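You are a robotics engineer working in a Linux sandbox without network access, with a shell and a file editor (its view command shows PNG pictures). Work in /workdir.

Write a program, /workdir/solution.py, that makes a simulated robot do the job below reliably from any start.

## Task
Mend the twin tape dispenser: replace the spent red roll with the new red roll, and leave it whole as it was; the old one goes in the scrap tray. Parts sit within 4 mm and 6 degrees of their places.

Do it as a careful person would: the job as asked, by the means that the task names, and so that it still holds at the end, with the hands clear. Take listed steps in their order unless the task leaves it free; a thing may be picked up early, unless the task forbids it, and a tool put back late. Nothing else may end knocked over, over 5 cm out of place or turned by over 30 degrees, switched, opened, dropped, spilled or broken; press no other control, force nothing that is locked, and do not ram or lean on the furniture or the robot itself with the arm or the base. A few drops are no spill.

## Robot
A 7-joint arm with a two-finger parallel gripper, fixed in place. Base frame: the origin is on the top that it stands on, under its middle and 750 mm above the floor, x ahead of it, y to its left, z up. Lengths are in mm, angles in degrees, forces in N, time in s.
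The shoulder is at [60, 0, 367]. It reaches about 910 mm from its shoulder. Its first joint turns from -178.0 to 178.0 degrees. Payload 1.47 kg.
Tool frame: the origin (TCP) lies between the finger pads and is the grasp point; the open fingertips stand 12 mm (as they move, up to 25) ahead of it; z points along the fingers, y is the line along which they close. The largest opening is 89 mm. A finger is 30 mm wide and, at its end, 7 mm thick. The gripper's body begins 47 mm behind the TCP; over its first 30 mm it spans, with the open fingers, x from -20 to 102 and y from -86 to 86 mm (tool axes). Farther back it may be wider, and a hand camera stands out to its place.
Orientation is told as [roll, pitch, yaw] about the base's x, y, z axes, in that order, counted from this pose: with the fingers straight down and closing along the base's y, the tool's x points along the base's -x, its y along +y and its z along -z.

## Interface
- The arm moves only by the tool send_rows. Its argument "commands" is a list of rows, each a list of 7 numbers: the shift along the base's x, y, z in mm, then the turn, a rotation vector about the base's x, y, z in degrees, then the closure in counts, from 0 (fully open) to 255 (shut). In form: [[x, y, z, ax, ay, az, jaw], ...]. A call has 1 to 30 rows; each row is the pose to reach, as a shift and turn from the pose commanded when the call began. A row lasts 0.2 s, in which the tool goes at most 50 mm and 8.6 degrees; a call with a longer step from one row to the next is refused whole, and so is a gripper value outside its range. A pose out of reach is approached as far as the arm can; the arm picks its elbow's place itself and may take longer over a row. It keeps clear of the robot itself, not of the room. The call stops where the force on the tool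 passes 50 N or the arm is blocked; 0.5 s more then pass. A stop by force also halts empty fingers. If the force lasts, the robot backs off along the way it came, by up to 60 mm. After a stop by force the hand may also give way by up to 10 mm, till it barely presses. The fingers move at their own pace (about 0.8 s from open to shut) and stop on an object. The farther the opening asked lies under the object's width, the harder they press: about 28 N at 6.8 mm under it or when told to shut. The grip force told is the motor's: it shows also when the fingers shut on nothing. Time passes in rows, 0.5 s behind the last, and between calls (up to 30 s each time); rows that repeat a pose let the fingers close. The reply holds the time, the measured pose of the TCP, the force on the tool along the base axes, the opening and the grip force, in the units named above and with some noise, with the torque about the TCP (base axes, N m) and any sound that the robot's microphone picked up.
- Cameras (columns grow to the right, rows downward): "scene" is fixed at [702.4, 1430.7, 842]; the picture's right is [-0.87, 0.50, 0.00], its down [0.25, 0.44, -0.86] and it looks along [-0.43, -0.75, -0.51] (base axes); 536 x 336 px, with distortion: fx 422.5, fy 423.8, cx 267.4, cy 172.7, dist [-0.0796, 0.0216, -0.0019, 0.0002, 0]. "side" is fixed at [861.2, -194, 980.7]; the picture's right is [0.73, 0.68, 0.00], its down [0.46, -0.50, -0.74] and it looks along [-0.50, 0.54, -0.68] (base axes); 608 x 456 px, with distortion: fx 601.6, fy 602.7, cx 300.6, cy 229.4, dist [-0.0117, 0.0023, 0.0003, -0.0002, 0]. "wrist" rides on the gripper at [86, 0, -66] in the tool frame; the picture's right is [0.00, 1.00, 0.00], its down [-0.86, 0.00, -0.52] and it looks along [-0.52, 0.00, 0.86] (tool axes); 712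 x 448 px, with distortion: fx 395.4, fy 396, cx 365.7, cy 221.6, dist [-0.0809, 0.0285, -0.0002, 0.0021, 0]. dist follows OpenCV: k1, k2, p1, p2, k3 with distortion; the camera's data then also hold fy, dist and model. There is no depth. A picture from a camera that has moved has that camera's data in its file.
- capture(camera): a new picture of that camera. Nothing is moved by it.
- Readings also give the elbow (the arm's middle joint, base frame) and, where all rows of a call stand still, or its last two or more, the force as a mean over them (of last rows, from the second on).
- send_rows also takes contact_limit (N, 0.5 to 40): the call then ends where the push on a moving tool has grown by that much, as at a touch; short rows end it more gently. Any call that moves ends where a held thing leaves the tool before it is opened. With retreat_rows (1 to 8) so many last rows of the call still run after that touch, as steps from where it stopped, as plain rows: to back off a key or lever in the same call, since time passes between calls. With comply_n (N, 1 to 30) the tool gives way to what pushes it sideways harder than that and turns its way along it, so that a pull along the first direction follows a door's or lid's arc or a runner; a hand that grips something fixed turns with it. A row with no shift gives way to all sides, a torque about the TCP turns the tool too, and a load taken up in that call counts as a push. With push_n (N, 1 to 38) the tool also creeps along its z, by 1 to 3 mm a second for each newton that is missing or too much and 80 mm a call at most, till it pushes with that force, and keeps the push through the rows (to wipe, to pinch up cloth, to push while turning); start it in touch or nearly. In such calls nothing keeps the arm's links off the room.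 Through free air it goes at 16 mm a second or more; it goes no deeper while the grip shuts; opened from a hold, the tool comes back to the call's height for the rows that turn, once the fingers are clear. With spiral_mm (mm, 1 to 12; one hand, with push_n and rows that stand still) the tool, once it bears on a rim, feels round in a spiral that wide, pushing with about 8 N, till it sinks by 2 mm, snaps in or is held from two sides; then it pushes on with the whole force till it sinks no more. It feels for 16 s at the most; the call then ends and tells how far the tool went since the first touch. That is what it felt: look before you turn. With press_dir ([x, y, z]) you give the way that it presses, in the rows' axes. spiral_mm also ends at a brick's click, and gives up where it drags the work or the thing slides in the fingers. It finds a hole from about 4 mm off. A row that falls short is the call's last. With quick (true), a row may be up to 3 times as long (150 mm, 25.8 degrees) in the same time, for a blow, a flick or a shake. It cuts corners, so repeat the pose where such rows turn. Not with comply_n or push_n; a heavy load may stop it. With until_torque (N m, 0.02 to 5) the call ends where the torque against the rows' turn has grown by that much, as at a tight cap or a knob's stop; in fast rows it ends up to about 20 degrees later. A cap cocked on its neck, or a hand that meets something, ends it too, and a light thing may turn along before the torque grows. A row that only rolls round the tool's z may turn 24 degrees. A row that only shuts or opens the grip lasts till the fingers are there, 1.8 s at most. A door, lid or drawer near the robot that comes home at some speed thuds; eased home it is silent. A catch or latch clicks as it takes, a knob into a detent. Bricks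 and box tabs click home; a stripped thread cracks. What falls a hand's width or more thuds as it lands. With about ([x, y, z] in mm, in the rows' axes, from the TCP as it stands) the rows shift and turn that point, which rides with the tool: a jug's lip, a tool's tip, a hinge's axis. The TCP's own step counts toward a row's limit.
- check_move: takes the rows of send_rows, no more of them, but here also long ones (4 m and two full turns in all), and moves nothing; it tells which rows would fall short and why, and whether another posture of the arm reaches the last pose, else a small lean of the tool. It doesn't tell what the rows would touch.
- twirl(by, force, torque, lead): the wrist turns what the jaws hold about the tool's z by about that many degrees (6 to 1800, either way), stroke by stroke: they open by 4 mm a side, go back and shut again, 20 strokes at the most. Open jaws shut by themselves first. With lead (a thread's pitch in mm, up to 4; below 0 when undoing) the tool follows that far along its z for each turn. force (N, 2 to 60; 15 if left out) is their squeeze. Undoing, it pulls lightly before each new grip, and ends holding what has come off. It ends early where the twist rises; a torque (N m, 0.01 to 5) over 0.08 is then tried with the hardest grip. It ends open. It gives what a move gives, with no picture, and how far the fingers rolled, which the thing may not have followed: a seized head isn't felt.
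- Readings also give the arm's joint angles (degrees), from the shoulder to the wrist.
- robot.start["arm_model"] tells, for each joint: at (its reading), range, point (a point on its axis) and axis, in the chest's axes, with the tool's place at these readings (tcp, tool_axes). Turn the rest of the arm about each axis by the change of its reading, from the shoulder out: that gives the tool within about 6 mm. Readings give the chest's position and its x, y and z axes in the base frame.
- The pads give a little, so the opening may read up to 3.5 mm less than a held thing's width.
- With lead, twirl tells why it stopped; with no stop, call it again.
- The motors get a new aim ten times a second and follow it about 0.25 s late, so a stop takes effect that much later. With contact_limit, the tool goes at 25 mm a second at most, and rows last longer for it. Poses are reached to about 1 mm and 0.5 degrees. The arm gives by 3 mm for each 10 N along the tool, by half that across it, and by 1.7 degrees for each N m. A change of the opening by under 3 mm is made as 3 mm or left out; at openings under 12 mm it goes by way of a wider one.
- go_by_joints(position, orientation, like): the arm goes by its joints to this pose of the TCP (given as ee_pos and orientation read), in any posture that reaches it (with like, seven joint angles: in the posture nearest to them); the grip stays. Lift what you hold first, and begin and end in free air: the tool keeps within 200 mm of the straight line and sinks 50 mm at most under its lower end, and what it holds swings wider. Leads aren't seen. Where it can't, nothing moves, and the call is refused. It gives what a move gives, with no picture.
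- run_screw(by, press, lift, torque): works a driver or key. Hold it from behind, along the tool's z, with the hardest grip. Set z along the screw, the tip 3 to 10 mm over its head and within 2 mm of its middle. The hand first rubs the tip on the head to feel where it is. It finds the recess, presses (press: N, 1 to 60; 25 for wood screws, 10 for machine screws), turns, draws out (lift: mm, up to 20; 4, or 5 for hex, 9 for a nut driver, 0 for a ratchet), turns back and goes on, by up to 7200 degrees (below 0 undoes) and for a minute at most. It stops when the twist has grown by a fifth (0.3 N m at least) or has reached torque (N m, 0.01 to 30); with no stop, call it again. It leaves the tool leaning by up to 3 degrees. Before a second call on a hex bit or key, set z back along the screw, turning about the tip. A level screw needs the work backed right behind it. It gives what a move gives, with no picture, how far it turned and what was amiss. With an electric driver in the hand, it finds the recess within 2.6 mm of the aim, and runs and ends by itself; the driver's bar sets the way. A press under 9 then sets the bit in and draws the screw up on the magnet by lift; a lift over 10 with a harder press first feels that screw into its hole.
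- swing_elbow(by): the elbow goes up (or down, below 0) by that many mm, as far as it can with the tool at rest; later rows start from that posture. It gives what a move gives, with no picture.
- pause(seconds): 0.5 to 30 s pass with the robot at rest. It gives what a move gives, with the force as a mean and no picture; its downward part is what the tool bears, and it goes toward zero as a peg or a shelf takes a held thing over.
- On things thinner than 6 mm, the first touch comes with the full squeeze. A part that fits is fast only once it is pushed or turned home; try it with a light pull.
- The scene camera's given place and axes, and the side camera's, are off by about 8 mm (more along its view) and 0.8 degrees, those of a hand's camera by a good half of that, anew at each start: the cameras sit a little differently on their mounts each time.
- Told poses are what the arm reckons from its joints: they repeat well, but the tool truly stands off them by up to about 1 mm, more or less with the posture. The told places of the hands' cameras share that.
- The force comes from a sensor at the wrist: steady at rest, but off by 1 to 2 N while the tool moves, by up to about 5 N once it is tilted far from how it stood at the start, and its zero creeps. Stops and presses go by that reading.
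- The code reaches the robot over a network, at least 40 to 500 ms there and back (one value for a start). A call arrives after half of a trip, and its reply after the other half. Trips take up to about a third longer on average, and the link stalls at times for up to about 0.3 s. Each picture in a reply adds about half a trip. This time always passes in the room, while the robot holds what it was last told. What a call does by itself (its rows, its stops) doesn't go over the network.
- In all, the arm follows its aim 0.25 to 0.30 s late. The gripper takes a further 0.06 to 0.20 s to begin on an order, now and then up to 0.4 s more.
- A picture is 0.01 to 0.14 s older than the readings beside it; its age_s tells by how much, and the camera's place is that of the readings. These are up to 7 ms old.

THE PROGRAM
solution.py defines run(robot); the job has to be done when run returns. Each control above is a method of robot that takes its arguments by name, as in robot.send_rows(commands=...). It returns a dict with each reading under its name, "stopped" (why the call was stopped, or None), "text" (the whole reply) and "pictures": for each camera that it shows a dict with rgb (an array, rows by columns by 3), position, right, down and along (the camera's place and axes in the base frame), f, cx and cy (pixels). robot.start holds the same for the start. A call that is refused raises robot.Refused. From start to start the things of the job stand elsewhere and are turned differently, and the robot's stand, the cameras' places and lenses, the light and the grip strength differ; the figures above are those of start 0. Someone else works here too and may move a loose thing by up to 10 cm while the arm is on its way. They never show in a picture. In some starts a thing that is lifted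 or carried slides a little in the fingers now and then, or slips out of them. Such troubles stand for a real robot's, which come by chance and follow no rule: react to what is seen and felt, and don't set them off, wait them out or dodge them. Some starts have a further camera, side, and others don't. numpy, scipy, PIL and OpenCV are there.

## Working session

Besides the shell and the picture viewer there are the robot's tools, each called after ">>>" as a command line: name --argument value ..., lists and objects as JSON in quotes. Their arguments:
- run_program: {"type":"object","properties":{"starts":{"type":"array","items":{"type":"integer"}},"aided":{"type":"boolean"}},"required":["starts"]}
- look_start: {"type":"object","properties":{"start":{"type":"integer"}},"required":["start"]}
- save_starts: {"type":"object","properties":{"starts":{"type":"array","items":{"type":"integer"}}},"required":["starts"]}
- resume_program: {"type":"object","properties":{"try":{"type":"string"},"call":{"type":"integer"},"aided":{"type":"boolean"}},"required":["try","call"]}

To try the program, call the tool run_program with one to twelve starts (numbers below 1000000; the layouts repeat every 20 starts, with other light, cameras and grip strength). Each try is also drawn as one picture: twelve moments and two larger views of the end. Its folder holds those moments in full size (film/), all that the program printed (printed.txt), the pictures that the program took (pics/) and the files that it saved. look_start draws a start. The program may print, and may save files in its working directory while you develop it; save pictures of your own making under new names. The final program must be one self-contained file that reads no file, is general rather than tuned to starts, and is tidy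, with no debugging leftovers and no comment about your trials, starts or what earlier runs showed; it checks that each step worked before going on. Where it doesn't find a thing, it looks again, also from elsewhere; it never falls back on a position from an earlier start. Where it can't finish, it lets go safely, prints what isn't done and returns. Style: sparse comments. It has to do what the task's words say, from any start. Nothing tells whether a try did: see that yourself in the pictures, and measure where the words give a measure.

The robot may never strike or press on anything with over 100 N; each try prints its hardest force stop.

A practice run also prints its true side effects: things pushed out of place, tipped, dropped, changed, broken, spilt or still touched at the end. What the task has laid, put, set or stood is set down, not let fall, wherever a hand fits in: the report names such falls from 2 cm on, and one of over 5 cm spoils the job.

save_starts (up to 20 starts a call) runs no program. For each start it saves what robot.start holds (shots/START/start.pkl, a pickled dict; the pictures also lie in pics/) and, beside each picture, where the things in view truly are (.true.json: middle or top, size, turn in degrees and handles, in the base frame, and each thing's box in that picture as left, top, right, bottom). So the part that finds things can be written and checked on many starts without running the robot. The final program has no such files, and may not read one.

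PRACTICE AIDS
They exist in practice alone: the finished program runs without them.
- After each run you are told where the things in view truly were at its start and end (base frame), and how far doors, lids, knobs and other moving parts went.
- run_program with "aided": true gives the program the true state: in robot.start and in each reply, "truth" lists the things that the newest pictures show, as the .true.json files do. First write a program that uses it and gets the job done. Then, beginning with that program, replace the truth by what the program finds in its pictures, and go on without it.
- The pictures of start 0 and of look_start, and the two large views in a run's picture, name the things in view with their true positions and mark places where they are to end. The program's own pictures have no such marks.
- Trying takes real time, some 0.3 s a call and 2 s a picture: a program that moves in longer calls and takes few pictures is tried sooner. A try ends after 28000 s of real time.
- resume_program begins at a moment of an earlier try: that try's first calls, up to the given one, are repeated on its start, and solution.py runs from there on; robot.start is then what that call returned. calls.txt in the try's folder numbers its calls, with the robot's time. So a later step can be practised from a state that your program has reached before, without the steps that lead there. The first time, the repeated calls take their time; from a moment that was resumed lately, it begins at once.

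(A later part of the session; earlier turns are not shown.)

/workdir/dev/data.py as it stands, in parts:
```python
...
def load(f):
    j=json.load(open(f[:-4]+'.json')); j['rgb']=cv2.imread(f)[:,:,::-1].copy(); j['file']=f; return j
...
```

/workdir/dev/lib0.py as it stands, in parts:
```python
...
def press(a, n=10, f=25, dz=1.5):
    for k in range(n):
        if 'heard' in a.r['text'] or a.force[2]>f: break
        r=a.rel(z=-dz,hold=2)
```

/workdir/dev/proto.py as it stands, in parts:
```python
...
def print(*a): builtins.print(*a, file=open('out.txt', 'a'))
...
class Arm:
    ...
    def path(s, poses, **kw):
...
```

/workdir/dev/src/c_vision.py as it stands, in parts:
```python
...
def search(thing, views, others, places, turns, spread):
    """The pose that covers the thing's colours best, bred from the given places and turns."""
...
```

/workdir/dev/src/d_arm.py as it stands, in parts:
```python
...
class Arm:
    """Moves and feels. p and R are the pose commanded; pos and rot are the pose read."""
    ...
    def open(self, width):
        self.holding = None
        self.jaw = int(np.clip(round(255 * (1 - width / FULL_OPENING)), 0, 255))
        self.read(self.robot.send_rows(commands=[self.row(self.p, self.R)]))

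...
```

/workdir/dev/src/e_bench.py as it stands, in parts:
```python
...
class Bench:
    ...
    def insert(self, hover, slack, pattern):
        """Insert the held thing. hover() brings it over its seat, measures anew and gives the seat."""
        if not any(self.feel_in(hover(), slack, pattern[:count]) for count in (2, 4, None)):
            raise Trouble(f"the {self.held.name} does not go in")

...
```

>>> run_program --starts '[420,423,426,429,432,435,436,437,438,439]'

```text
start 420: the program ran to its end; ended at 465 s after 296 calls; force stops 0; side effects: none; picture: runs/061_start420/film.png
truly, at the start (base frame, mm): green roll middle [180.0, 391.0, 54.0], turned 64.0 degrees; spool clip middle [180.0, 391.0, 74.0], turned 90.0 degrees; red roll middle [240.0, 200.0, 20.0], turned 159.0 degrees; spool clip middle [180.0, 329.0, 74.0], turned 90.0 degrees; dust hood middle [179.0, 360.0, 77.0], turned 90.0 degrees; spent red roll middle [180.0, 329.0, 54.0], turned 67.0 degrees; scrap tray top [190.0, 522.0, 14.0], turned 90.0 degrees; twin tape dispenser middle [200.0, 360.0, 37.0], turned 90.0 degrees; tape work board middle [180.0, 380.0, 5.0], turned 90.0 degrees
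truly, at the end (base frame, mm): ribbed spool middle [178.0, 390.0, 54.0], turned -180.0 degrees; ribbed spool middle [179.0, 328.0, 54.0], turned 1.0 degrees; green roll middle [178.0, 390.0, 54.0], turned -180.0 degrees; spool clip middle [178.0, 390.0, 74.0], turned 91.0 degrees; red roll middle [179.0, 328.0, 54.0], turned 1.0 degrees; spool clip middle [179.0, 328.0, 74.0], turned 91.0 degrees; dust hood middle [178.0, 359.0, 77.0], turned 91.0 degrees; spent red roll middle [151.0, 522.0, 24.0], turned 161.0 degrees; scrap tray top [190.0, 522.0, 14.0], turned 90.0 degrees; twin tape dispenser middle [199.0, 359.0, 37.0], turned 91.0 degrees; tape work board middle [180.0, 380.0, 5.0], turned 90.0 degrees; scrap tray middle [190.0, 522.0, 24.0], turned 90.0 degrees; tape dispenser middle [16.0, 174.0, 22.0], turned 91.0 degrees; full tape roll middle [-67.0, 343.0, 6.0], turned 90.0 degrees
truly, parts that move: top pedestal drawer slides from 0 (shut) to 405 (open) mm: 0 at the start, 0 to 0 on the way, 0 at the end
refit_hood: the hood has moved
The new red roll is in, clip and hood are back on, and the spent roll is in the tray.

start 423: the program ran to its end; ended at 463 s after 311 calls; force stops 0; side effects: none; picture: runs/061_start423/film.png
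truly, at the start (base frame, mm): ribbed spool middle [441.0, -230.0, 54.0], turned -30.0 degrees; ribbed spool middle [379.0, -230.0, 54.0], turned -27.0 degrees; green roll middle [441.0, -230.0, 54.0], turned -30.0 degrees; spool clip middle [441.0, -230.0, 74.0], turned 0.0 degrees; red roll middle [296.0, -156.0, 20.0], turned 178.0 degrees; spool clip middle [379.0, -230.0, 74.0], turned 0.0 degrees; dust hood middle [410.0, -229.0, 77.0], turned 0.0 degrees; spent red roll middle [379.0, -230.0, 54.0], turned -27.0 degrees; scrap tray top [572.0, -240.0, 14.0], turned 0.0 degrees; full tape roll middle [393.0, 17.0, 6.0], turned 0.0 degrees; tape dispenser leaflet middle [692.0, -9.0, 133.0], turned 2.0 degrees; twin tape dispenser middle [410.0, -250.0, 37.0], turned 0.0 degrees; tape spool middle [224.0, -52.0, 33.0], turned 28.0 degrees; tape work board middle [430.0, -230.0, 5.0], turned 0.0 degrees; nearly used-up tape roll middle [221.0, -52.0, 33.0], turned 16.0 degrees; scrap tray middle [572.0, -240.0, 24.0], turned 0.0 degrees
truly, at the end (base frame, mm): ribbed spool middle [441.0, -230.0, 54.0], turned 85.0 degrees; ribbed spool middle [379.0, -230.0, 54.0], turned -90.0 degrees; green roll middle [441.0, -230.0, 54.0], turned 85.0 degrees; spool clip middle [441.0, -230.0, 74.0], turned 0.0 degrees; red roll middle [379.0, -230.0, 54.0], turned -90.0 degrees; spool clip middle [379.0, -230.0, 74.0], turned 0.0 degrees; dust hood middle [410.0, -229.0, 77.0], turned 0.0 degrees; spent red roll middle [573.0, -202.0, 24.0], turned 71.0 degrees; scrap tray top [573.0, -240.0, 14.0], turned 0.0 degrees; twin tape dispenser middle [410.0, -250.0, 37.0], turned 0.0 degrees; tape work board middle [430.0, -230.0, 5.0], turned 0.0 degrees; scrap tray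 middle [573.0, -240.0, 24.0], turned 0.0 degrees; tape spool middle [224.0, -52.0, 33.0], turned 28.0 degrees; nearly used-up tape roll middle [221.0, -52.0, 33.0], turned 16.0 degrees; tape dispenser middle [224.0, -66.0, 22.0], turned 1.0 degrees; full tape roll middle [393.0, 17.0, 6.0], turned 0.0 degrees
truly, parts that move: top pedestal drawer slides from 0 (shut) to 405 (open) mm: 0 at the start, 0 to 0 on the way, 0 at the end; cable hatch flap turns from 0 (shut) to 100 (open) degrees: 37 at the start, 37 to 37 on the way, 37 at the end
seat_roll: the part slipped out of the fingers
The new red roll is in, clip and hood are back on, and the spent roll is in the tray.

start 426: the program ran to its end; ended at 528 s after 291 calls; force stops 0; side effects: none; picture: runs/061_start426/film.png
truly, at the start (base frame, mm): ribbed spool middle [441.0, -30.0, 54.0], turned -26.0 degrees; ribbed spool middle [379.0, -30.0, 54.0], turned -23.0 degrees; green roll middle [441.0, -30.0, 54.0], turned -26.0 degrees; spool clip middle [441.0, -30.0, 74.0], turned 0.0 degrees; red roll middle [295.0, -97.0, 20.0], turned 78.0 degrees; spool clip middle [379.0, -30.0, 74.0], turned 0.0 degrees; dust hood middle [410.0, -29.0, 77.0], turned 0.0 degrees; spent red roll middle [379.0, -30.0, 54.0], turned -23.0 degrees; scrap tray top [572.0, -40.0, 14.0], turned 0.0 degrees; twin tape dispenser middle [410.0, -50.0, 37.0], turned 0.0 degrees; tape work board middle [430.0, -30.0, 5.0], turned 0.0 degrees; scrap tray middle [572.0, -40.0, 24.0], turned 0.0 degrees; tape spool middle [224.0, 148.0, 33.0], turned 28.0 degrees; nearly used-up tape roll middle [221.0, 148.0, 33.0], turned 16.0 degrees; tape dispenser middle [224.0, 134.0, 22.0], turned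 1.0 degrees
truly, at the end (base frame, mm): ribbed spool middle [440.0, -29.0, 54.0], turned 86.0 degrees; ribbed spool middle [378.0, -30.0, 54.0], turned -89.0 degrees; green roll middle [440.0, -29.0, 54.0], turned 86.0 degrees; spool clip middle [440.0, -29.0, 74.0], turned 1.0 degrees; red roll middle [378.0, -30.0, 54.0], turned -89.0 degrees; spool clip middle [378.0, -29.0, 74.0], turned 1.0 degrees; dust hood middle [409.0, -28.0, 77.0], turned 1.0 degrees; spent red roll middle [573.0, -3.0, 24.0], turned 72.0 degrees; scrap tray top [572.0, -40.0, 14.0], turned 0.0 degrees; twin tape dispenser middle [409.0, -49.0, 37.0], turned 1.0 degrees; tape work board middle [430.0, -30.0, 5.0], turned 0.0 degrees; scrap tray middle [572.0, -40.0, 24.0], turned 0.0 degrees; tape spool middle [224.0, 148.0, 33.0], turned 28.0 degrees; nearly used-up tape roll middle [221.0, 148.0, 33.0], turned 16.0 degrees; tape dispenser middle [224.0, 134.0, 22.0], turned 1.0 degrees; full tape roll middle [393.0, 217.0, 6.0], turned 0.0 degrees
truly, parts that move: top pedestal drawer slides from 0 (shut) to 405 (open) mm: 0 at the start, 0 to 0 on the way, 0 at the end
The new red roll is in, clip and hood are back on, and the spent roll is in the tray.

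start 429: the program ran to its end; ended at 426 s after 303 calls; force stops 0; side effects: none; picture: runs/061_start429/film.png
truly, at the start (base frame, mm): green roll middle [180.0, 391.0, 54.0], turned 64.0 degrees; spool clip middle [180.0, 391.0, 74.0], turned 90.0 degrees; red roll middle [267.0, 223.0, 20.0], turned 152.0 degrees; spool clip middle [180.0, 329.0, 74.0], turned 90.0 degrees; dust hood middle [179.0, 360.0, 77.0], turned 90.0 degrees; spent red roll middle [180.0, 329.0, 54.0], turned 67.0 degrees; scrap tray top [190.0, 522.0, 14.0], turned 90.0 degrees; twin tape dispenser middle [200.0, 360.0, 37.0], turned 90.0 degrees
truly, at the end (base frame, mm): ribbed spool middle [180.0, 391.0, 54.0], turned 177.0 degrees; ribbed spool middle [179.0, 330.0, 54.0], turned 0.0 degrees; green roll middle [180.0, 391.0, 54.0], turned 177.0 degrees; spool clip middle [180.0, 391.0, 74.0], turned 90.0 degrees; red roll middle [179.0, 330.0, 54.0], turned 0.0 degrees; spool clip middle [180.0, 329.0, 74.0], turned 90.0 degrees; dust hood middle [179.0, 360.0, 77.0], turned 90.0 degrees; spent red roll middle [151.0, 522.0, 24.0], turned 161.0 degrees; scrap tray top [190.0, 522.0, 14.0], turned 90.0 degrees; twin tape dispenser middle [200.0, 360.0, 37.0], turned 90.0 degrees; tape work board middle [180.0, 380.0, 5.0], turned 90.0 degrees; scrap tray middle [190.0, 522.0, 24.0], turned 90.0 degrees; tape dispenser middle [16.0, 174.0, 22.0], turned 91.0 degrees; full tape roll middle [-67.0, 343.0, 6.0], turned 90.0 degrees; tape dispenser leaflet middle [-102.0, 641.0, 133.0], turned 94.0 degrees
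truly, parts that move: top pedestal drawer slides from 0 (shut) to 405 (open) mm: 0 at the start, 0 to 0 on the way, 0 at the end; cable hatch flap turns from 0 (shut) to 100 (open) degrees: 37 at the start, 37 to 37 on the way, 37 at the end
refit_hood: the hood has moved
The new red roll is in, clip and hood are back on, and the spent roll is in the tray.

start 432: the program ran to its end; ended at 510 s after 288 calls; force stops 0; side effects: none; picture: runs/061_start432/film.png
truly, at the start (base frame, mm): ribbed spool middle [230.0, 379.0, 54.0], turned 68.0 degrees; green roll middle [230.0, 441.0, 54.0], turned 67.0 degrees; spool clip middle [230.0, 441.0, 74.0], turned 90.0 degrees; red roll middle [267.0, 220.0, 16.0], turned 86.0 degrees; spool clip middle [230.0, 379.0, 74.0], turned 90.0 degrees; dust hood middle [229.0, 410.0, 77.0], turned 90.0 degrees; spent red roll middle [230.0, 379.0, 54.0], turned 68.0 degrees; scrap tray top [240.0, 572.0, 14.0], turned 90.0 degrees; twin tape dispenser middle [250.0, 410.0, 37.0], turned 90.0 degrees; tape work board middle [230.0, 430.0, 5.0], turned 90.0 degrees; scrap tray middle [240.0, 572.0, 24.0], turned 90.0 degrees; tape spool middle [51.0, 224.0, 33.0], turned 118.0 degrees; nearly used-up tape roll middle [51.0, 221.0, 33.0], turned 106.0 degrees; tape dispenser middle [66.0, 224.0, 22.0], turned 91.0 degrees
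truly, at the end (base frame, mm): ribbed spool middle [229.0, 441.0, 54.0], turned 178.0 degrees; ribbed spool middle [230.0, 379.0, 54.0], turned 1.0 degrees; green roll middle [229.0, 441.0, 54.0], turned 178.0 degrees; spool clip middle [229.0, 441.0, 74.0], turned 91.0 degrees; red roll middle [230.0, 379.0, 54.0], turned -179.0 degrees; spool clip middle [230.0, 379.0, 74.0], turned 91.0 degrees; dust hood middle [229.0, 410.0, 77.0], turned 91.0 degrees; spent red roll middle [203.0, 573.0, 24.0], turned 161.0 degrees; scrap tray top [240.0, 573.0, 14.0], turned 90.0 degrees; twin tape dispenser middle [250.0, 410.0, 37.0], turned 91.0 degrees; tape work board middle [230.0, 431.0, 5.0], turned 90.0 degrees; scrap tray middle [240.0, 573.0, 24.0], turned 90.0 degrees; tape spool middle [51.0, 224.0, 33.0], turned 118.0 degrees; nearly used-up tape roll middle [51.0, 221.0, 33.0], turned 106.0 degrees; tape dispenser middle [66.0, 224.0, 22.0], turned 91.0 degrees; full tape roll middle [-17.0, 393.0, 6.0], turned 90.0 degrees
truly, parts that move: top pedestal drawer slides from 0 (shut) to 405 (open) mm: 0 at the start, 0 to 0 on the way, 0 at the end; cable hatch flap turns from 0 (shut) to 100 (open) degrees: 37 at the start, 37 to 37 on the way, 37 at the end
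The new red roll is in, clip and hood are back on, and the spent roll is in the tray.

start 435: the program ran to its end; ended at 462 s after 288 calls; force stops 0; side effects: none; picture: runs/061_start435/film.png
truly, at the start (base frame, mm): ribbed spool middle [230.0, 441.0, 54.0], turned 65.0 degrees; ribbed spool middle [230.0, 379.0, 54.0], turned 65.0 degrees; green roll middle [230.0, 441.0, 54.0], turned 65.0 degrees; spool clip middle [230.0, 441.0, 74.0], turned 90.0 degrees; red roll middle [132.0, 435.0, 18.0], turned 38.0 degrees; spool clip middle [230.0, 379.0, 74.0], turned 90.0 degrees; dust hood middle [229.0, 410.0, 77.0], turned 90.0 degrees; spent red roll middle [230.0, 379.0, 54.0], turned 65.0 degrees; scrap tray top [240.0, 572.0, 14.0], turned 90.0 degrees; twin tape dispenser middle [250.0, 410.0, 37.0], turned 90.0 degrees; scrap tray middle [240.0, 572.0, 24.0], turned 90.0 degrees; tape work board middle [230.0, 430.0, 5.0], turned 90.0 degrees; full tape roll middle [-17.0, 393.0, 6.0], turned 90.0 degrees; tape dispenser leaflet middle [-41.0, 758.0, 133.0], turned 93.0 degrees; tape spool middle [51.0, 224.0, 33.0], turned 118.0 degrees; nearly used-up tape roll middle [51.0, 221.0, 33.0], turned 106.0 degrees
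truly, at the end (base frame, mm): ribbed spool middle [230.0, 441.0, 54.0], turned 175.0 degrees; ribbed spool middle [230.0, 379.0, 54.0], turned 0.0 degrees; green roll middle [230.0, 441.0, 54.0], turned 175.0 degrees; spool clip middle [230.0, 441.0, 74.0], turned 90.0 degrees; red roll middle [230.0, 379.0, 54.0], turned -180.0 degrees; spool clip middle [230.0, 379.0, 74.0], turned 90.0 degrees; dust hood middle [229.0, 410.0, 77.0], turned 90.0 degrees; spent red roll middle [201.0, 573.0, 24.0], turned 160.0 degrees; scrap tray top [240.0, 573.0, 14.0], turned 90.0 degrees; twin tape dispenser middle [250.0, 410.0, 37.0], turned 90.0 degrees; tape work board middle [230.0, 431.0, 5.0], turned 90.0 degrees; scrap tray middle [240.0, 573.0, 24.0], turned 90.0 degrees; tape spool middle [51.0, 224.0, 33.0], turned 118.0 degrees; nearly used-up tape roll middle [51.0, 221.0, 33.0], turned 106.0 degrees; tape dispenser middle [66.0, 224.0, 22.0], turned 91.0 degrees; full tape roll middle [-17.0, 393.0, 6.0], turned 90.0 degrees
truly, parts that move: top pedestal drawer slides from 0 (shut) to 405 (open) mm: 0 at the start, 0 to 0 on the way, 0 at the end; cable hatch flap turns from 0 (shut) to 100 (open) degrees: 37 at the start, 37 to 37 on the way, 37 at the end
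The new red roll is in, clip and hood are back on, and the spent roll is in the tray.

start 436: the program ran to its end; ended at 450 s after 296 calls; force stops 0; side effects: none; picture: runs/061_start436/film.png
truly, at the start (base frame, mm): ribbed spool middle [130.0, 379.0, 54.0], turned 64.0 degrees; green roll middle [130.0, 441.0, 54.0], turned 61.0 degrees; spool clip middle [130.0, 441.0, 74.0], turned 90.0 degrees; red roll middle [100.0, 286.0, 20.0], turned -3.0 degrees; spool clip middle [130.0, 379.0, 74.0], turned 90.0 degrees; dust hood middle [129.0, 410.0, 77.0], turned 90.0 degrees; spent red roll middle [130.0, 379.0, 54.0], turned 64.0 degrees; scrap tray top [140.0, 572.0, 14.0], turned 90.0 degrees; twin tape dispenser middle [150.0, 410.0, 37.0], turned 90.0 degrees; tape work board middle [130.0, 430.0, 5.0], turned 90.0 degrees
truly, at the end (base frame, mm): ribbed spool middle [130.0, 441.0, 54.0], turned 178.0 degrees; ribbed spool middle [129.0, 379.0, 54.0], turned 0.0 degrees; green roll middle [130.0, 441.0, 54.0], turned 178.0 degrees; spool clip middle [129.0, 441.0, 74.0], turned 90.0 degrees; red roll middle [129.0, 379.0, 54.0], turned -180.0 degrees; spool clip middle [130.0, 379.0, 74.0], turned 90.0 degrees; dust hood middle [129.0, 410.0, 77.0], turned 90.0 degrees; spent red roll middle [102.0, 574.0, 24.0], turned 160.0 degrees; scrap tray top [140.0, 572.0, 14.0], turned 90.0 degrees; twin tape dispenser middle [150.0, 410.0, 37.0], turned 90.0 degrees; tape work board middle [130.0, 430.0, 5.0], turned 90.0 degrees; scrap tray middle [140.0, 572.0, 24.0], turned 90.0 degrees; tape spool middle [-49.0, 224.0, 33.0], turned 118.0 degrees; nearly used-up tape roll middle [-49.0, 221.0, 33.0], turned 106.0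 degrees; tape dispenser middle [-34.0, 224.0, 22.0], turned 91.0 degrees; full tape roll middle [-117.0, 393.0, 6.0], turned 90.0 degrees
truly, parts that move: top pedestal drawer slides from 0 (shut) to 405 (open) mm: 0 at the start, 0 to 0 on the way, 0 at the end
The new red roll is in, clip and hood are back on, and the spent roll is in the tray.

start 437: the program ran to its end; ended at 640 s after 381 calls; force stops 0; side effects: none; picture: runs/061_start437/film.png
truly, at the start (base frame, mm): ribbed spool middle [130.0, 441.0, 54.0], turned 63.0 degrees; ribbed spool middle [130.0, 379.0, 54.0], turned 66.0 degrees; green roll middle [130.0, 441.0, 54.0], turned 63.0 degrees; spool clip middle [130.0, 441.0, 74.0], turned 90.0 degrees; red roll middle [156.0, 299.0, 20.0], turned -88.0 degrees; spool clip middle [130.0, 379.0, 74.0], turned 90.0 degrees; dust hood middle [129.0, 410.0, 77.0], turned 90.0 degrees; spent red roll middle [130.0, 379.0, 54.0], turned 66.0 degrees; scrap tray top [140.0, 572.0, 14.0], turned 90.0 degrees; twin tape dispenser middle [150.0, 410.0, 37.0], turned 90.0 degrees; tape work board middle [130.0, 430.0, 5.0], turned 90.0 degrees; scrap tray middle [140.0, 572.0, 24.0], turned 90.0 degrees
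truly, at the end (base frame, mm): ribbed spool middle [129.0, 440.0, 54.0], turned 179.0 degrees; ribbed spool middle [129.0, 378.0, 54.0], turned 1.0 degrees; green roll middle [129.0, 440.0, 54.0], turned 179.0 degrees; spool clip middle [129.0, 440.0, 74.0], turned 90.0 degrees; red roll middle [129.0, 378.0, 54.0], turned 1.0 degrees; spool clip middle [129.0, 378.0, 74.0], turned 91.0 degrees; dust hood middle [128.0, 409.0, 77.0], turned 90.0 degrees; spent red roll middle [101.0, 574.0, 24.0], turned 160.0 degrees; scrap tray top [140.0, 572.0, 14.0], turned 90.0 degrees; twin tape dispenser middle [149.0, 409.0, 37.0], turned 90.0 degrees; tape work board middle [130.0, 430.0, 5.0], turned 90.0 degrees; scrap tray middle [140.0, 572.0, 24.0], turned 90.0 degrees; tape spool middle [-49.0, 224.0, 33.0], turned 118.0 degrees; nearly used-up tape roll middle [-49.0, 221.0, 33.0], turned 106.0 degrees; tape dispenser middle [-34.0, 224.0, 22.0], turned 91.0 degrees; full tape roll middle [-117.0, 393.0, 6.0], turned 90.0 degrees
truly, parts that move: top pedestal drawer slides from 0 (shut) to 405 (open) mm: 0 at the start, 0 to 0 on the way, 0 at the end; cable hatch flap turns from 0 (shut) to 100 (open) degrees: 37 at the start, 37 to 37 on the way, 37 at the end
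refit_hood: there is no room to take the hood
refit_hood: there is no room to take the hood
The new red roll is in, clip and hood are back on, and the spent roll is in the tray.

start 438: the program ran to its end; ended at 463 s after 288 calls; force stops 0; side effects: none; picture: runs/061_start438/film.png
truly, at the start (base frame, mm): ribbed spool middle [230.0, 391.0, 54.0], turned 64.0 degrees; ribbed spool middle [230.0, 329.0, 54.0], turned 67.0 degrees; green roll middle [230.0, 391.0, 54.0], turned 64.0 degrees; spool clip middle [230.0, 391.0, 74.0], turned 90.0 degrees; red roll middle [314.0, 212.0, 20.0], turned 84.0 degrees; spool clip middle [230.0, 329.0, 74.0], turned 90.0 degrees; dust hood middle [229.0, 360.0, 77.0], turned 90.0 degrees; spent red roll middle [230.0, 329.0, 54.0], turned 67.0 degrees; scrap tray top [240.0, 522.0, 14.0], turned 90.0 degrees; twin tape dispenser middle [250.0, 360.0, 37.0], turned 90.0 degrees; tape work board middle [230.0, 380.0, 5.0], turned 90.0 degrees; tape dispenser middle [66.0, 174.0, 22.0], turned 91.0 degrees; scrap tray middle [240.0, 522.0, 24.0], turned 90.0 degrees; full tape roll middle [-17.0, 343.0, 6.0], turned 90.0 degrees
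truly, at the end (base frame, mm): ribbed spool middle [229.0, 391.0, 54.0], turned 178.0 degrees; ribbed spool middle [229.0, 329.0, 54.0], turned 0.0 degrees; green roll middle [229.0, 391.0, 54.0], turned 178.0 degrees; spool clip middle [229.0, 391.0, 74.0], turned 90.0 degrees; red roll middle [229.0, 329.0, 54.0], turned -180.0 degrees; spool clip middle [229.0, 329.0, 74.0], turned 90.0 degrees; dust hood middle [228.0, 360.0, 77.0], turned 90.0 degrees; spent red roll middle [203.0, 522.0, 24.0], turned 161.0 degrees; scrap tray top [240.0, 522.0, 14.0], turned 90.0 degrees; twin tape dispenser middle [249.0, 360.0, 37.0], turned 90.0 degrees; tape work board middle [230.0, 380.0, 5.0], turned 90.0 degrees; scrap tray middle [240.0, 522.0, 24.0], turned 90.0 degrees; tape dispenser middle [66.0, 174.0, 22.0], turned 91.0 degrees; full tape roll middle [-17.0, 343.0, 6.0], turned 90.0 degrees; tape dispenser leaflet middle [-41.0, 637.0, 133.0], turned 90.0 degrees
truly, parts that move: top pedestal drawer slides from 0 (shut) to 405 (open) mm: 0 at the start, 0 to 0 on the way, 0 at the end; cable hatch flap turns from 0 (shut) to 100 (open) degrees: 37 at the start, 37 to 37 on the way, 37 at the end
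The new red roll is in, clip and hood are back on, and the spent roll is in the tray.

start 439: the program ran to its end; ended at 541 s after 337 calls; force stops 1, the hardest at 93 N; side effects: none; picture: runs/061_start439/film.png
truly, at the start (base frame, mm): ribbed spool middle [180.0, 391.0, 54.0], turned 65.0 degrees; ribbed spool middle [180.0, 329.0, 54.0], turned 66.0 degrees; green roll middle [180.0, 391.0, 54.0], turned 65.0 degrees; spool clip middle [180.0, 391.0, 74.0], turned 90.0 degrees; red roll middle [85.0, 253.0, 19.0], turned -102.0 degrees; spool clip middle [180.0, 329.0, 74.0], turned 90.0 degrees; dust hood middle [179.0, 360.0, 77.0], turned 90.0 degrees; spent red roll middle [180.0, 329.0, 54.0], turned 66.0 degrees; scrap tray top [190.0, 522.0, 14.0], turned 90.0 degrees; twin tape dispenser middle [200.0, 360.0, 37.0], turned 90.0 degrees; tape work board middle [180.0, 380.0, 5.0], turned 90.0 degrees; scrap tray middle [190.0, 522.0, 24.0], turned 90.0 degrees; tape dispenser middle [16.0, 174.0, 22.0], turned 91.0 degrees; full tape roll middle [-67.0, 343.0, 6.0], turned 90.0 degrees; tape dispenser leaflet middle [-54.0, 630.0, 133.0], turned 91.0 degrees
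truly, at the end (base frame, mm): ribbed spool middle [176.0, 391.0, 54.0], turned 165.0 degrees; ribbed spool middle [176.0, 328.0, 54.0], turned -1.0 degrees; green roll middle [176.0, 391.0, 54.0], turned 165.0 degrees; spool clip middle [176.0, 391.0, 74.0], turned 90.0 degrees; red roll middle [176.0, 328.0, 54.0], turned -1.0 degrees; spool clip middle [176.0, 329.0, 74.0], turned 90.0 degrees; dust hood middle [175.0, 360.0, 77.0], turned 90.0 degrees; spent red roll middle [153.0, 523.0, 24.0], turned 172.0 degrees; scrap tray top [190.0, 523.0, 14.0], turned 90.0 degrees; twin tape dispenser middle [196.0, 360.0, 37.0], turned 90.0 degrees; tape work board middle [180.0, 381.0, 5.0], turned 90.0 degrees; scrap tray middle [190.0, 523.0, 24.0], turned 90.0 degrees; tape dispenser middle [16.0, 174.0, 22.0], turned 91.0 degrees; full tape roll middle [-67.0, 343.0, 6.0], turned 90.0 degrees; tape dispenser leaflet middle [-54.0, 630.0, 133.0], turned 91.0 degrees
truly, parts that move: top pedestal drawer slides from 0 (shut) to 405 (open) mm: 0 at the start, 0 to 0 on the way, 0 at the end; cable hatch flap turns from 0 (shut) to 100 (open) degrees: 37 at the start, 37 to 37 on the way, 37 at the end
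free_spool: the part slipped out of the fingers
The new red roll is in, clip and hood are back on, and the spent roll is in the tray.
```

```bash
cd /workdir && cp -r runs/061_start439 runs/061_start437 dev/data/; cat runs/061_start439/printed.txt; cat runs/061_start439/calls.txt | awk '{printf "%s:%s:%s ", $1,$2,substr($4,1,4)} NF>4{print "\n"$0}'; ls runs/061_start439/film
```

```text
free_spool: the part slipped out of the fingers
The new red roll is in, clip and hood are back on, and the spent roll is in the tray.
1:0.8:send 2:1.7:send 3:1.8:capt 4:2.2:capt 5:2.4:capt 6:5.1:go_b 7:7.7:go_b 8:7.8:capt 9:11.2:go_b 10:14.0:go_b 11:14.1:capt 12:15.9:go_b 13:16.0:capt 14:19.0:go_b 15:19.1:capt 16:21.4:go_b 17:21.6:capt 18:23.1:go_b 19:23.3:capt 20:25.9:go_b 21:26.1:capt 22:28.4:go_b 23:28.5:capt 24:31.4:go_b 25:31.5:capt 26:32.9:go_b 27:33.0:capt 28:36.4:go_b 29:36.5:capt 30:36.8:chec 31:38.3:send 32:39.3:go_b 33:39.5:capt 34:40.5:send 35:43.8:send 36:45.0:send 37:45.9:send 38:46.8:send 39:47.7:send 40:49.6:send 41:52.0:go_b 42:52.1:capt 43:53.3:send 44:58.0:send 45:59.3:send 46:60.8:send 47:63.1:go_b 48:63.2:capt 49:63.5:chec 50:64.6:send 51:67.1:go_b 52:67.2:capt 53:68.3:send 54:71.4:send 55:72.7:send 56:73.5:send 57:74.4:send 58:75.7:send 59:77.2:send 60:79.4:go_b 61:81.5:go_b 62:85.6:send 63:85.7:capt 64:87.0:send 65:91.8:send 66:93.1:send 67:94.3:send 68:97.5:go_b 69:100.5:go_b 70:100.6:capt 71:100.9:chec 72:102.0:send 73:104.8:go_b 74:106.4:send 75:106.5:capt 76:107.6:send 77:110.9:send 78:112.2:send 79:114.0:send 80:115.7:send 81:117.8:paus 82:119.3:send 83:122.0:go_b 84:122.2:capt 85:123.5:go_b 86:123.7:capt 87:127.0:go_b 88:127.1:capt 89:128.3:go_b 90:128.4:capt 91:144.3:chec 92:145.4:send 93:146.6:go_b 94:146.8:capt 95:147.8:send 96:151.3:send 97:152.2:send 98:154.0:send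 99:155.5:send 100:156.8:send 101:159.5:go_b 102:162.0:send 103:162.1:capt 104:163.4:send 105:168.1:send 106:169.2:send 107:170.7:send 108:171.8:go_b 109:172.0:capt 110:173.3:go_b 111:173.4:capt 112:179.5:go_b 113:179.6:capt 114:180.7:go_b 115:180.9:capt 116:192.1:chec 117:192.9:send 118:195.6:go_b 119:195.7:capt 120:196.7:send 121:200.0:send 122:201.8:send 123:203.5:send 124:206.3:go_b 125:208.9:go_b 126:209.0:capt 127:210.3:send 128:214.9:send 129:216.0:send 130:217.5:send 131:218.7:go_b 132:218.8:capt 133:220.1:go_b 134:220.2:capt 135:220.9:chec 136:221.8:send 137:223.4:go_b 138:223.5:capt 139:224.5:send 140:227.6:send 141:228.9:send 142:230.2:send 143:231.4:send 144:234.1:go_b 145:236.8:go_b 146:236.9:capt 147:237.9:send 148:243.4:send 149:244.5:send 150:246.0:send 151:247.4:send 152:249.7:go_b 153:252.0:go_b 154:252.1:capt 155:253.4:go_b 156:253.5:capt 157:256.2:chec 158:257.4:send 159:258.8:go_b 160:258.9:capt 161:260.0:send 162:263.3:send 163:265.1:send 164:266.2:send 165:267.9:send 166:269.2:go_b 167:270.1:send 168:270.2:capt 169:271.3:send 170:276.1:send 171:277.4:send 172:278.9:send 173:280.1:go_b 174:280.2:capt 175:281.6:go_b 176:281.7:capt 177:284.7:go_b 178:284.8:capt 179:286.8:go_b 180:286.9:capt 181:288.3:chec 182:289.6:send 183:291.4:go_b 184:291.5:capt 185:292.6:send 186:295.8:send 187:297.7:send 188:299.1:send 189:300.6:send 190:302.2:go_b 191:302.3:capt 192:303.6:send 193:309.9:send 194:311.0:send 195:312.7:send 196:314.1:go_b 197:314.2:capt 198:315.4:go_b 199:315.5:capt 200:317.2:send 201:319.2:go_b 202:322.8:send 203:324.3:send 204:325.8:send 205:327.3:send 206:329.0:send 207:330.6:send 208:332.3:send 209:334.0:send 210:334.9:send 211:335.8:send 212:336.9:go_b 213:337.0:capt 214:339.1:go_b 215:339.2:capt 216:341.0:chec 217:342.5:send 218:344.9:go_b 219:347.3:go_b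 220:348.8:send 221:348.9:capt 222:349.9:send 223:352.8:send 224:354.6:send 225:356.1:send 226:357.8:send 227:360.6:go_b 228:363.5:go_b 229:366.9:send 230:367.1:capt 231:368.1:send 232:372.9:send 233:373.9:send 234:375.4:send 235:378.2:go_b 236:378.4:capt 237:379.6:go_b 238:379.7:capt 239:380.4:chec 240:381.6:send 241:382.7:go_b 242:382.8:capt 243:383.9:send 244:387.2:send 245:388.4:send 246:389.7:send 247:391.3:send 248:393.8:go_b 249:395.7:send 250:395.8:capt 251:397.0:send 252:402.7:send 253:403.9:send 254:405.4:send 255:406.5:go_b 256:406.6:capt 257:408.7:go_b 258:410.9:go_b 259:411.0:capt 260:412.6:go_b 261:412.7:capt 262:413.3:chec 263:413.5:chec 264:414.6:send 265:417.7:go_b 266:420.4:go_b 267:422.1:send 268:422.3:capt 269:423.3:send 270:426.2:send 271:427.5:send 272:428.8:send 273:430.9:send 274:433.0:go_b 275:435.2:go_b 276:436.1:send 277:436.2:capt 278:437.3:send 279:443.2:send 280:444.7:send 281:446.1:send 282:447.6:send 283:449.1:send 284:450.0:send 285:451.2:send 286:452.7:send 287:455.3:go_b 288:455.5:capt 289:458.4:go_b 290:458.5:capt 291:460.5:go_b 292:460.6:capt 293:465.1:go_b 294:465.2:capt 295:466.5:go_b 296:466.6:capt 297:476.2:go_b 298:476.3:capt 299:479.8:go_b 300:479.9:capt 301:481.9:go_b 302:482.0:capt 303:482.5:chec 304:484.8:send 305:487.6:go_b 306:487.7:capt 307:488.7:send 308:492.0:send 309:493.2:send 310:494.5:send 311:496.8:go_b 312:496.9:capt 313:498.1:send 314:504.8:send 315:506.3:send 316:507.1:send 317:508.0:send 318:509.8:send 319:511.3:send 320:512.8:send 321:514.2:send 322:515.7:send 323:517.2:send 324:518.6:send 325:520.4:send 326:522.0:send 327:523.7:send 328:525.4:send 329:527.0:send 330:528.9:send 331:530.5:send 332:532.2:send 333:534.8:paus 334:535.7:send 335:537.9:send 336:539.4:send 337:540.7:go_b 00_0s.png
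01_19s.png
02_44s.png
03_74s.png
04_97s.png
05_127s.png
06_171s.png
07_215s.png
08_271s.png
09_356s.png
10_443s.png
11_541s.png
```

View /workdir/runs/061_start439/film.png

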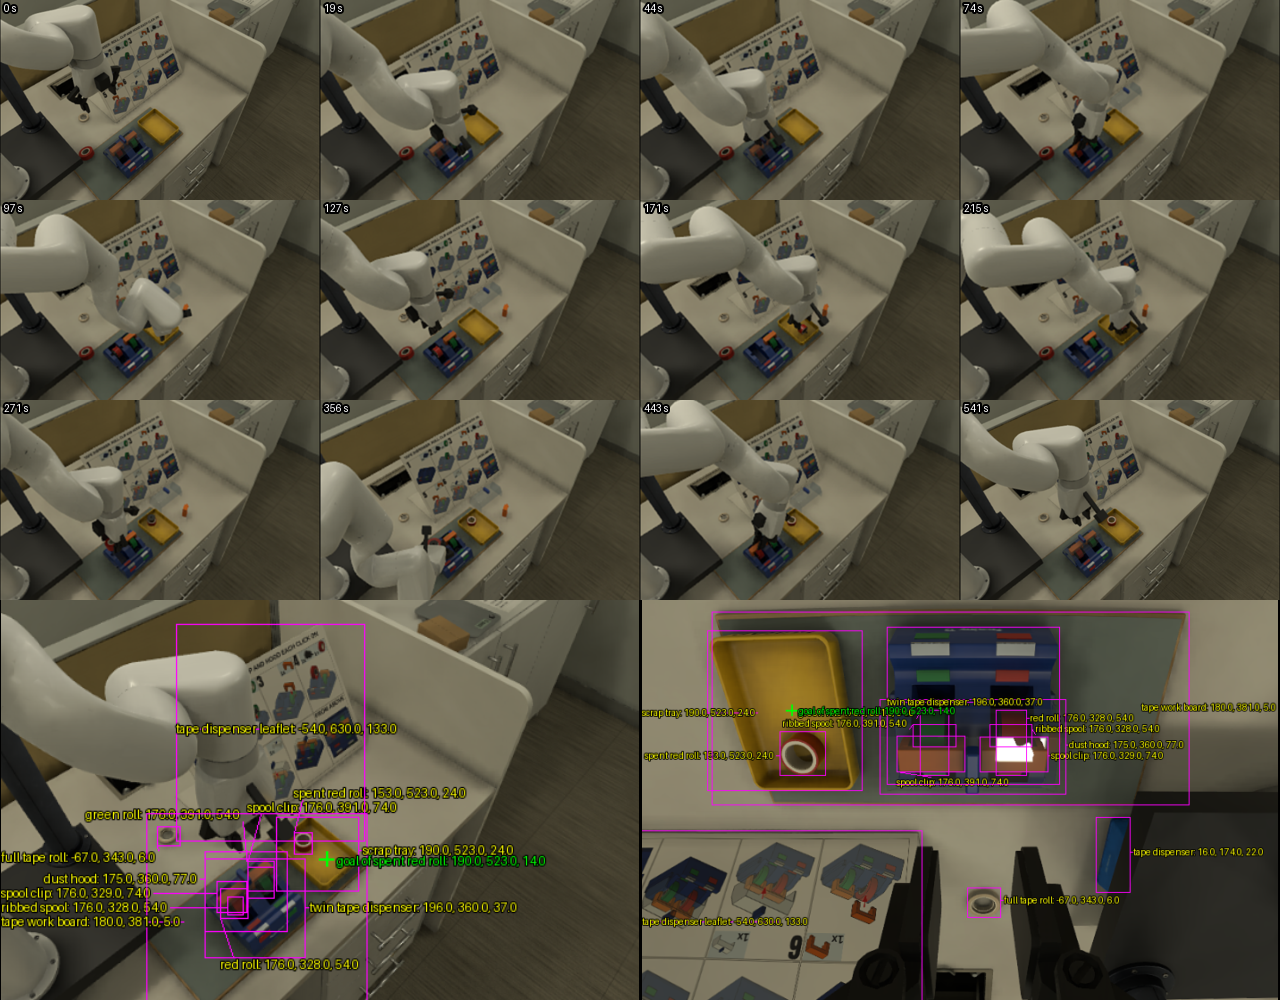

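```bash
cd /workdir && cat > solution.py <<'E'
def run(robot):
    print([l for l in robot.start["text"].splitlines() if not l.startswith(("chest", "elbow", "joint", "arm_"))])
E
```

```text
(no output)
```

>>> resume_program --try "061_start439" --call 333

```text
start 439: the program ran to its end; ended at 535 s after 0 calls; force stops 1, the hardest at 93 N; side effects: twin hood is still touched; picture: runs/062_start439/film.png
truly, at the start (base frame, mm): ribbed spool middle [180.0, 391.0, 54.0], turned 65.0 degrees; ribbed spool middle [180.0, 329.0, 54.0], turned 66.0 degrees; green roll middle [180.0, 391.0, 54.0], turned 65.0 degrees; spool clip middle [180.0, 391.0, 74.0], turned 90.0 degrees; red roll middle [85.0, 253.0, 19.0], turned -102.0 degrees; spool clip middle [180.0, 329.0, 74.0], turned 90.0 degrees; dust hood middle [179.0, 360.0, 77.0], turned 90.0 degrees; spent red roll middle [180.0, 329.0, 54.0], turned 66.0 degrees; scrap tray top [190.0, 522.0, 14.0], turned 90.0 degrees; twin tape dispenser middle [200.0, 360.0, 37.0], turned 90.0 degrees; tape work board middle [180.0, 380.0, 5.0], turned 90.0 degrees; scrap tray middle [190.0, 522.0, 24.0], turned 90.0 degrees; tape dispenser middle [16.0, 174.0, 22.0], turned 91.0 degrees; full tape roll middle [-67.0, 343.0, 6.0], turned 90.0 degrees; tape dispenser leaflet middle [-54.0, 630.0, 133.0], turned 91.0 degrees
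truly, at the end (base frame, mm): ribbed spool middle [179.0, 391.0, 54.0], turned 179.0 degrees; ribbed spool middle [179.0, 329.0, 54.0], turned 0.0 degrees; green roll middle [179.0, 391.0, 54.0], turned 179.0 degrees; spool clip middle [179.0, 391.0, 74.0], turned 90.0 degrees; red roll middle [179.0, 329.0, 54.0], turned 0.0 degrees; spool clip middle [179.0, 329.0, 74.0], turned 90.0 degrees; dust hood middle [178.0, 360.0, 77.0], turned 90.0 degrees; spent red roll middle [153.0, 523.0, 24.0], turned 172.0 degrees; scrap tray top [190.0, 523.0, 14.0], turned 90.0 degrees; twin tape dispenser middle [199.0, 360.0, 37.0], turned 90.0 degrees; tape work board middle [180.0, 381.0, 5.0], turned 90.0 degrees; scrap tray middle [190.0, 523.0, 24.0], turned 90.0 degrees; tape dispenser middle [16.0, 174.0, 22.0], turned 91.0 degrees; tape spool middle [1.0, 174.0, 33.0], turned 118.0 degrees; nearly used-up tape end middle [13.0, 171.0, 18.0], turned -89.0 degrees; full tape roll middle [-67.0, 343.0, 6.0], turned 90.0 degrees
truly, parts that move: top pedestal drawer slides from 0 (shut) to 405 (open) mm: 0 at the start, 0 to 0 on the way, 0 at the end; cable hatch flap turns from 0 (shut) to 100 (open) degrees: 37 at the start, 37 to 37 on the way, 37 at the end
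['time_s: 534.8', 'ee_pos: [177.9, 359.4, 120.8]', 'orientation: [-0.5, 0.2, 179.9]', 'ft_force: [-1.2, -0.1, 1.2]', 'mean force: [-1.74, -6.58, 42.86]', 'torque: [-0.05, -0.13, 0.0]', 'grip_width: 9.9', 'grasp_force: 28.2', 'heard: snap', 'stops so far: 1, the hardest at 93 N', 'stopped: the force on the tool passed its limit at 93 N (the readings are from after the stop); the commanded pose is now the measured one']
```

```bash
cd /workdir
cat > dev/exp.sh <<'E'
#!/bin/bash
cd /workdir; cat dev/src/*.py $1 > solution.py
E
chmod +x dev/exp.sh
cat > /tmp/x1.py <<'E'

np.set_printoptions(precision=1, suppress=True, linewidth=200)
_read = Arm.read
def read(s, r):
    print(r['time_s'], r['ee_pos'], r['orientation'], r['ft_force'], r['torque'], (r['stopped'] or '')[:52], [l for l in r['text'].splitlines() if l.startswith('heard')] or '')
    return _read(s, r)
Arm.read = read
def run(robot):
    arm = Arm(robot); arm.jaw = 255
    arm.press("snap", 5.5)
E
dev/exp.sh /tmp/x1.py
```

```text
(no output)
```

>>> resume_program --try "061_start439" --call 318 --aided true

```text
start 439: the program ran to its end; ended at 536 s after 16 calls; force stops 0; side effects: twin hood is still touched; picture: runs/063_start439/film.png
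truly, at the start (base frame, mm): ribbed spool middle [180.0, 391.0, 54.0], turned 65.0 degrees; ribbed spool middle [180.0, 329.0, 54.0], turned 66.0 degrees; green roll middle [180.0, 391.0, 54.0], turned 65.0 degrees; spool clip middle [180.0, 391.0, 74.0], turned 90.0 degrees; red roll middle [85.0, 253.0, 19.0], turned -102.0 degrees; spool clip middle [180.0, 329.0, 74.0], turned 90.0 degrees; dust hood middle [179.0, 360.0, 77.0], turned 90.0 degrees; spent red roll middle [180.0, 329.0, 54.0], turned 66.0 degrees; scrap tray top [190.0, 522.0, 14.0], turned 90.0 degrees; twin tape dispenser middle [200.0, 360.0, 37.0], turned 90.0 degrees; tape work board middle [180.0, 380.0, 5.0], turned 90.0 degrees; scrap tray middle [190.0, 522.0, 24.0], turned 90.0 degrees; tape dispenser middle [16.0, 174.0, 22.0], turned 91.0 degrees; full tape roll middle [-67.0, 343.0, 6.0], turned 90.0 degrees; tape dispenser leaflet middle [-54.0, 630.0, 133.0], turned 91.0 degrees
truly, at the end (base frame, mm): ribbed spool middle [179.0, 391.0, 54.0], turned 178.0 degrees; ribbed spool middle [179.0, 329.0, 54.0], turned 0.0 degrees; green roll middle [179.0, 391.0, 54.0], turned 178.0 degrees; spool clip middle [179.0, 391.0, 74.0], turned 90.0 degrees; red roll middle [179.0, 329.0, 54.0], turned 0.0 degrees; spool clip middle [179.0, 329.0, 74.0], turned 90.0 degrees; dust hood middle [176.0, 359.0, 82.0], turned 90.0 degrees; spent red roll middle [153.0, 523.0, 24.0], turned 172.0 degrees; scrap tray top [190.0, 523.0, 14.0], turned 90.0 degrees; twin tape dispenser middle [199.0, 360.0, 37.0], turned 90.0 degrees; tape work board middle [180.0, 381.0, 5.0], turned 90.0 degrees; scrap tray middle [190.0, 523.0, 24.0], turned 90.0 degrees; tape dispenser middle [16.0, 174.0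, 22.0], turned 91.0 degrees; tape spool middle [1.0, 174.0, 33.0], turned 118.0 degrees; full tape roll middle [-67.0, 343.0, 6.0], turned 90.0 degrees; nearly used-up tape roll middle [1.0, 171.0, 33.0], turned 106.0 degrees
truly, parts that move: top pedestal drawer slides from 0 (shut) to 405 (open) mm: 0 at the start, 0 to 0 on the way, 0 at the end; cable hatch flap turns from 0 (shut) to 100 (open) degrees: 37 at the start, 37 to 37 on the way, 37 at the end
509.8 [177.5, 360.3, 125.6] [0.3, -0.1, 179.9] [-0.6, -0.4, -0.6] [0.03, -0.09, -0.03] stopped in row 6: the force on the tool changed by a 
511.3 [177.7, 360.5, 125.2] [0.5, -0.2, 179.9] [-0.5, 0.1, 2.3] [-0.14, -0.04, -0.02]  
512.8 [177.8, 360.7, 124.7] [0.7, -0.3, 179.9] [-0.3, 0.2, 4.4] [-0.23, 0.03, -0.01]  
514.3 [177.7, 360.9, 124.5] [0.6, -0.2, 179.9] [0.3, -0.3, 6.8] [-0.24, 0.02, 0.0]  
515.8 [177.8, 361.0, 124.4] [0.6, -0.3, 179.9] [-0.4, -2.6, 12.5] [-0.3, 0.08, 0.01]  
517.2 [178.1, 361.0, 124.3] [0.5, -0.5, 179.9] [-1.0, -2.5, 14.4] [-0.31, 0.18, 0.01]  
518.7 [178.0, 361.3, 124.1] [0.0, -0.3, 179.8] [-1.0, -3.6, 18.7] [-0.41, 0.23, -0.02]  
520.4 [177.9, 361.3, 124.1] [0.0, -0.3, 179.9] [-1.2, -4.6, 21.3] [-0.42, 0.2, -0.01]  
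522.0 [177.9, 361.4, 124.1] [0.0, -0.2, 179.9] [-1.9, -6.7, 26.4] [-0.46, 0.2, -0.01]  
523.7 [178.0, 361.4, 124.1] [-0.2, -0.3, 179.9] [-2.4, -6.4, 30.0] [-0.45, 0.24, -0.03]  
525.4 [178.0, 361.4, 124.1] [-0.3, -0.2, 179.8] [-1.5, -5.8, 31.4] [-0.46, 0.19, -0.03]  
527.1 [178.1, 361.4, 124.0] [-0.5, -0.1, 179.8] [-2.0, -5.6, 35.0] [-0.42, 0.2, -0.04]  
528.9 [178.5, 361.3, 123.8] [-0.5, 0.0, 179.8] [-2.2, -6.5, 37.4] [-0.45, 0.14, -0.03]  
530.5 [178.9, 361.0, 123.7] [-0.6, 0.2, 179.8] [-1.7, -6.2, 38.7] [-0.42, 0.07, -0.02]  
532.2 [178.9, 361.0, 123.6] [-0.7, 0.3, 179.8] [-1.6, -6.8, 43.2] [-0.49, 0.07, -0.02]  
534.9 [178.9, 361.2, 123.5] [-0.7, 0.3, 179.8] [-1.6, -6.6, 43.0] [-0.48, 0.06, -0.01]  
535.7 [176.1, 358.2, 126.0] [-1.0, 0.3, -179.9] [0.3, 5.8, 1.7] [0.18, -0.13, 0.09]
```

```bash
cd /workdir && cat > dev/snaps.py <<'E'
import sys,glob,re; sys.path.insert(0,'/workdir/dev')
from replay import *
rows=[]
for d in sorted(glob.glob('/workdir/runs/0[4-9]*')):
    if not os.path.exists(d+'/rec.pkl') or os.path.basename(d)[:3]<sys.argv[1]: continue
    f=open(d+'/rec.pkl','rb'); S=[]
    while True:
        try: S.append(pickle.load(f))
        except EOFError: break
    out=[]
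    for i,(n,k,r) in enumerate(S):
        if isinstance(r,dict) and re.search('heard:.*snap',r['text']):
            b=S[i-1][2]
            if isinstance(b,dict) and 'ft_force' in b: out.append('z%3.0f f%3.0f lat%2.0f%s%s'%(r['ee_pos'][2],b['ft_force'][2],np.hypot(*b['ft_force'][:2]),'P' if n=='pause' else ' ',' STOP'+re.search(r'at (\d+) N',r['stopped']).group(1) if r['stopped'] and 'limit' in r['stopped'] and re.search(r'at (\d+) N',r['stopped']) else ''))
    if len(out)>=3: print(os.path.basename(d)[:3],os.path.basename(d)[9:],' | '.join(out))
E
python3 dev/snaps.py 043
```

```text
043 200 z114 f 20 lat 4  | z104 f 11 lat 0  | z127 f 21 lat 4 
043 208 z114 f 17 lat 4  | z103 f  4 lat 1  | z126 f 11 lat 3 
043 213 z114 f 19 lat 4  | z104 f 10 lat 1  | z122 f 25 lat 6 
045 203 z114 f 26 lat 5  | z104 f  4 lat 1  | z122 f 19 lat 5 
045 206 z114 f 15 lat 3  | z104 f  5 lat 1  | z122 f 14 lat 3 
045 215 z114 f 26 lat 6  | z104 f  5 lat 0  | z122 f 14 lat 3 
045 216 z114 f 25 lat 5  | z103 f  3 lat 1  | z130 f 24 lat 5 
046 228 z114 f 17 lat 4  | z104 f  6 lat 2  | z123 f 14 lat 5 
047 241 z114 f 13 lat 2  | z103 f 12 lat 2  | z122 f 27 lat 5 
047 242 z114 f 15 lat 4  | z104 f  6 lat 0  | z122 f 24 lat 6 
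047 248 z114 f 22 lat 4  STOP54 | z105 f -0 lat 1  | z123 f 15 lat 4 
047 268 z114 f 18 lat 5  | z103 f 11 lat 1  | z123 f 27 lat 5 
048 250 z114 f 12 lat 3  | z104 f 11 lat 2  | z122 f 20 lat 5 
048 251 z114 f 18 lat 3  | z105 f 12 lat 2  | z122 f 15 lat 2 
048 252 z114 f 18 lat 4  | z104 f  6 lat 1  | z123 f 16 lat 4 
048 253 z113 f 18 lat 5  | z104 f 10 lat 2  | z123 f 16 lat 4 
048 254 z114 f 18 lat 4  | z105 f 12 lat 1  | z123 f 24 lat 6 
048 255 z114 f 26 lat 6  | z103 f 11 lat 3  | z122 f 21 lat 6 
048 256 z114 f 12 lat 3  | z103 f  8 lat 2  | z123 f 25 lat 5 
048 257 z114 f 25 lat 5  | z103 f  8 lat 1  | z122 f 28 lat 5 
048 258 z113 f 26 lat 7  | z104 f  7 lat 0  | z124 f 16 lat 5 
048 259 z114 f 20 lat 4  | z104 f 11 lat 2  | z122 f 20 lat 5 
048 264 z114 f 15 lat 3  | z104 f  5 lat 0  | z123 f 19 lat 5 
048 267 z114 f 28 lat 5  | z104 f  8 lat 2  | z123 f 24 lat 5 
049 280 z114 f 26 lat 5  | z104 f 11 lat 0  | z122 f 26 lat 5 
049 282 z114 f 15 lat 4  | z104 f  9 lat 2  | z123 f 18 lat 3 
049 283 z114 f 21 lat 5  | z105 f -0 lat 0  | z122 f 25 lat 6 
049 284 z114 f 20 lat 4  | z104 f  8 lat 2  | z122 f 24 lat 6 
049 285 z114 f 27 lat 6  | z104 f  0 lat 1  | z123 f 20 lat 5 
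049 286 z114 f 16 lat 4  | z104 f  9 lat 2  | z122 f 22 lat 5 
049 287 z114 f 15 lat 4  | z104 f -1 lat 2  | z122 f 17 lat 5 
049 288 z114 f 25 lat 5  | z104 f  6 lat 1  | z123 f 16 lat 4 
049 289 z114 f 26 lat 5  | z104 f  8 lat 2  | z123 f 20 lat 5 
049 290 z114 f 14 lat 4  | z103 f  9 lat 1  | z123 f 25 lat 6 
049 295 z114 f 25 lat 5  | z103 f  7 lat 1  | z122 f 22 lat 6 
050 281 z114 f 15 lat 4  | z104 f  8 lat 3  | z121 f 23 lat 5 
050 293 z114 f 26 lat 6  | z104 f  8 lat 1  | z122 f 24 lat 5 
050 296 z114 f 25 lat 5  | z104 f  3 lat 2  | z123 f 16 lat 3 
050 299 z113 f 20 lat 5  | z104 f 10 lat 2  | z123 f 22 lat 5 
058 300 z114 f 13 lat 3  | z105 f  0 lat 0  | z127 f 12 lat 5 
058 303 z114 f 14 lat 3  | z104 f -0 lat 0  | z123 f 25 lat 6 
058 306 z114 f 24 lat 5  | z103 f 12 lat 4  | z123 f 21 lat 5 
058 309 z114 f 15 lat 4  | z104 f  9 lat 1  | z125 f 20 lat 6 
058 312 z114 f 13 lat 3  | z105 f  7 lat 1  | z122 f 28 lat 6 
058 315 z114 f 20 lat 5  | z103 f 12 lat 1  | z122 f 16 lat 4 
060 411 z114 f 26 lat 6  | z103 f 11 lat 3  | z122 f 24 lat 6 
```

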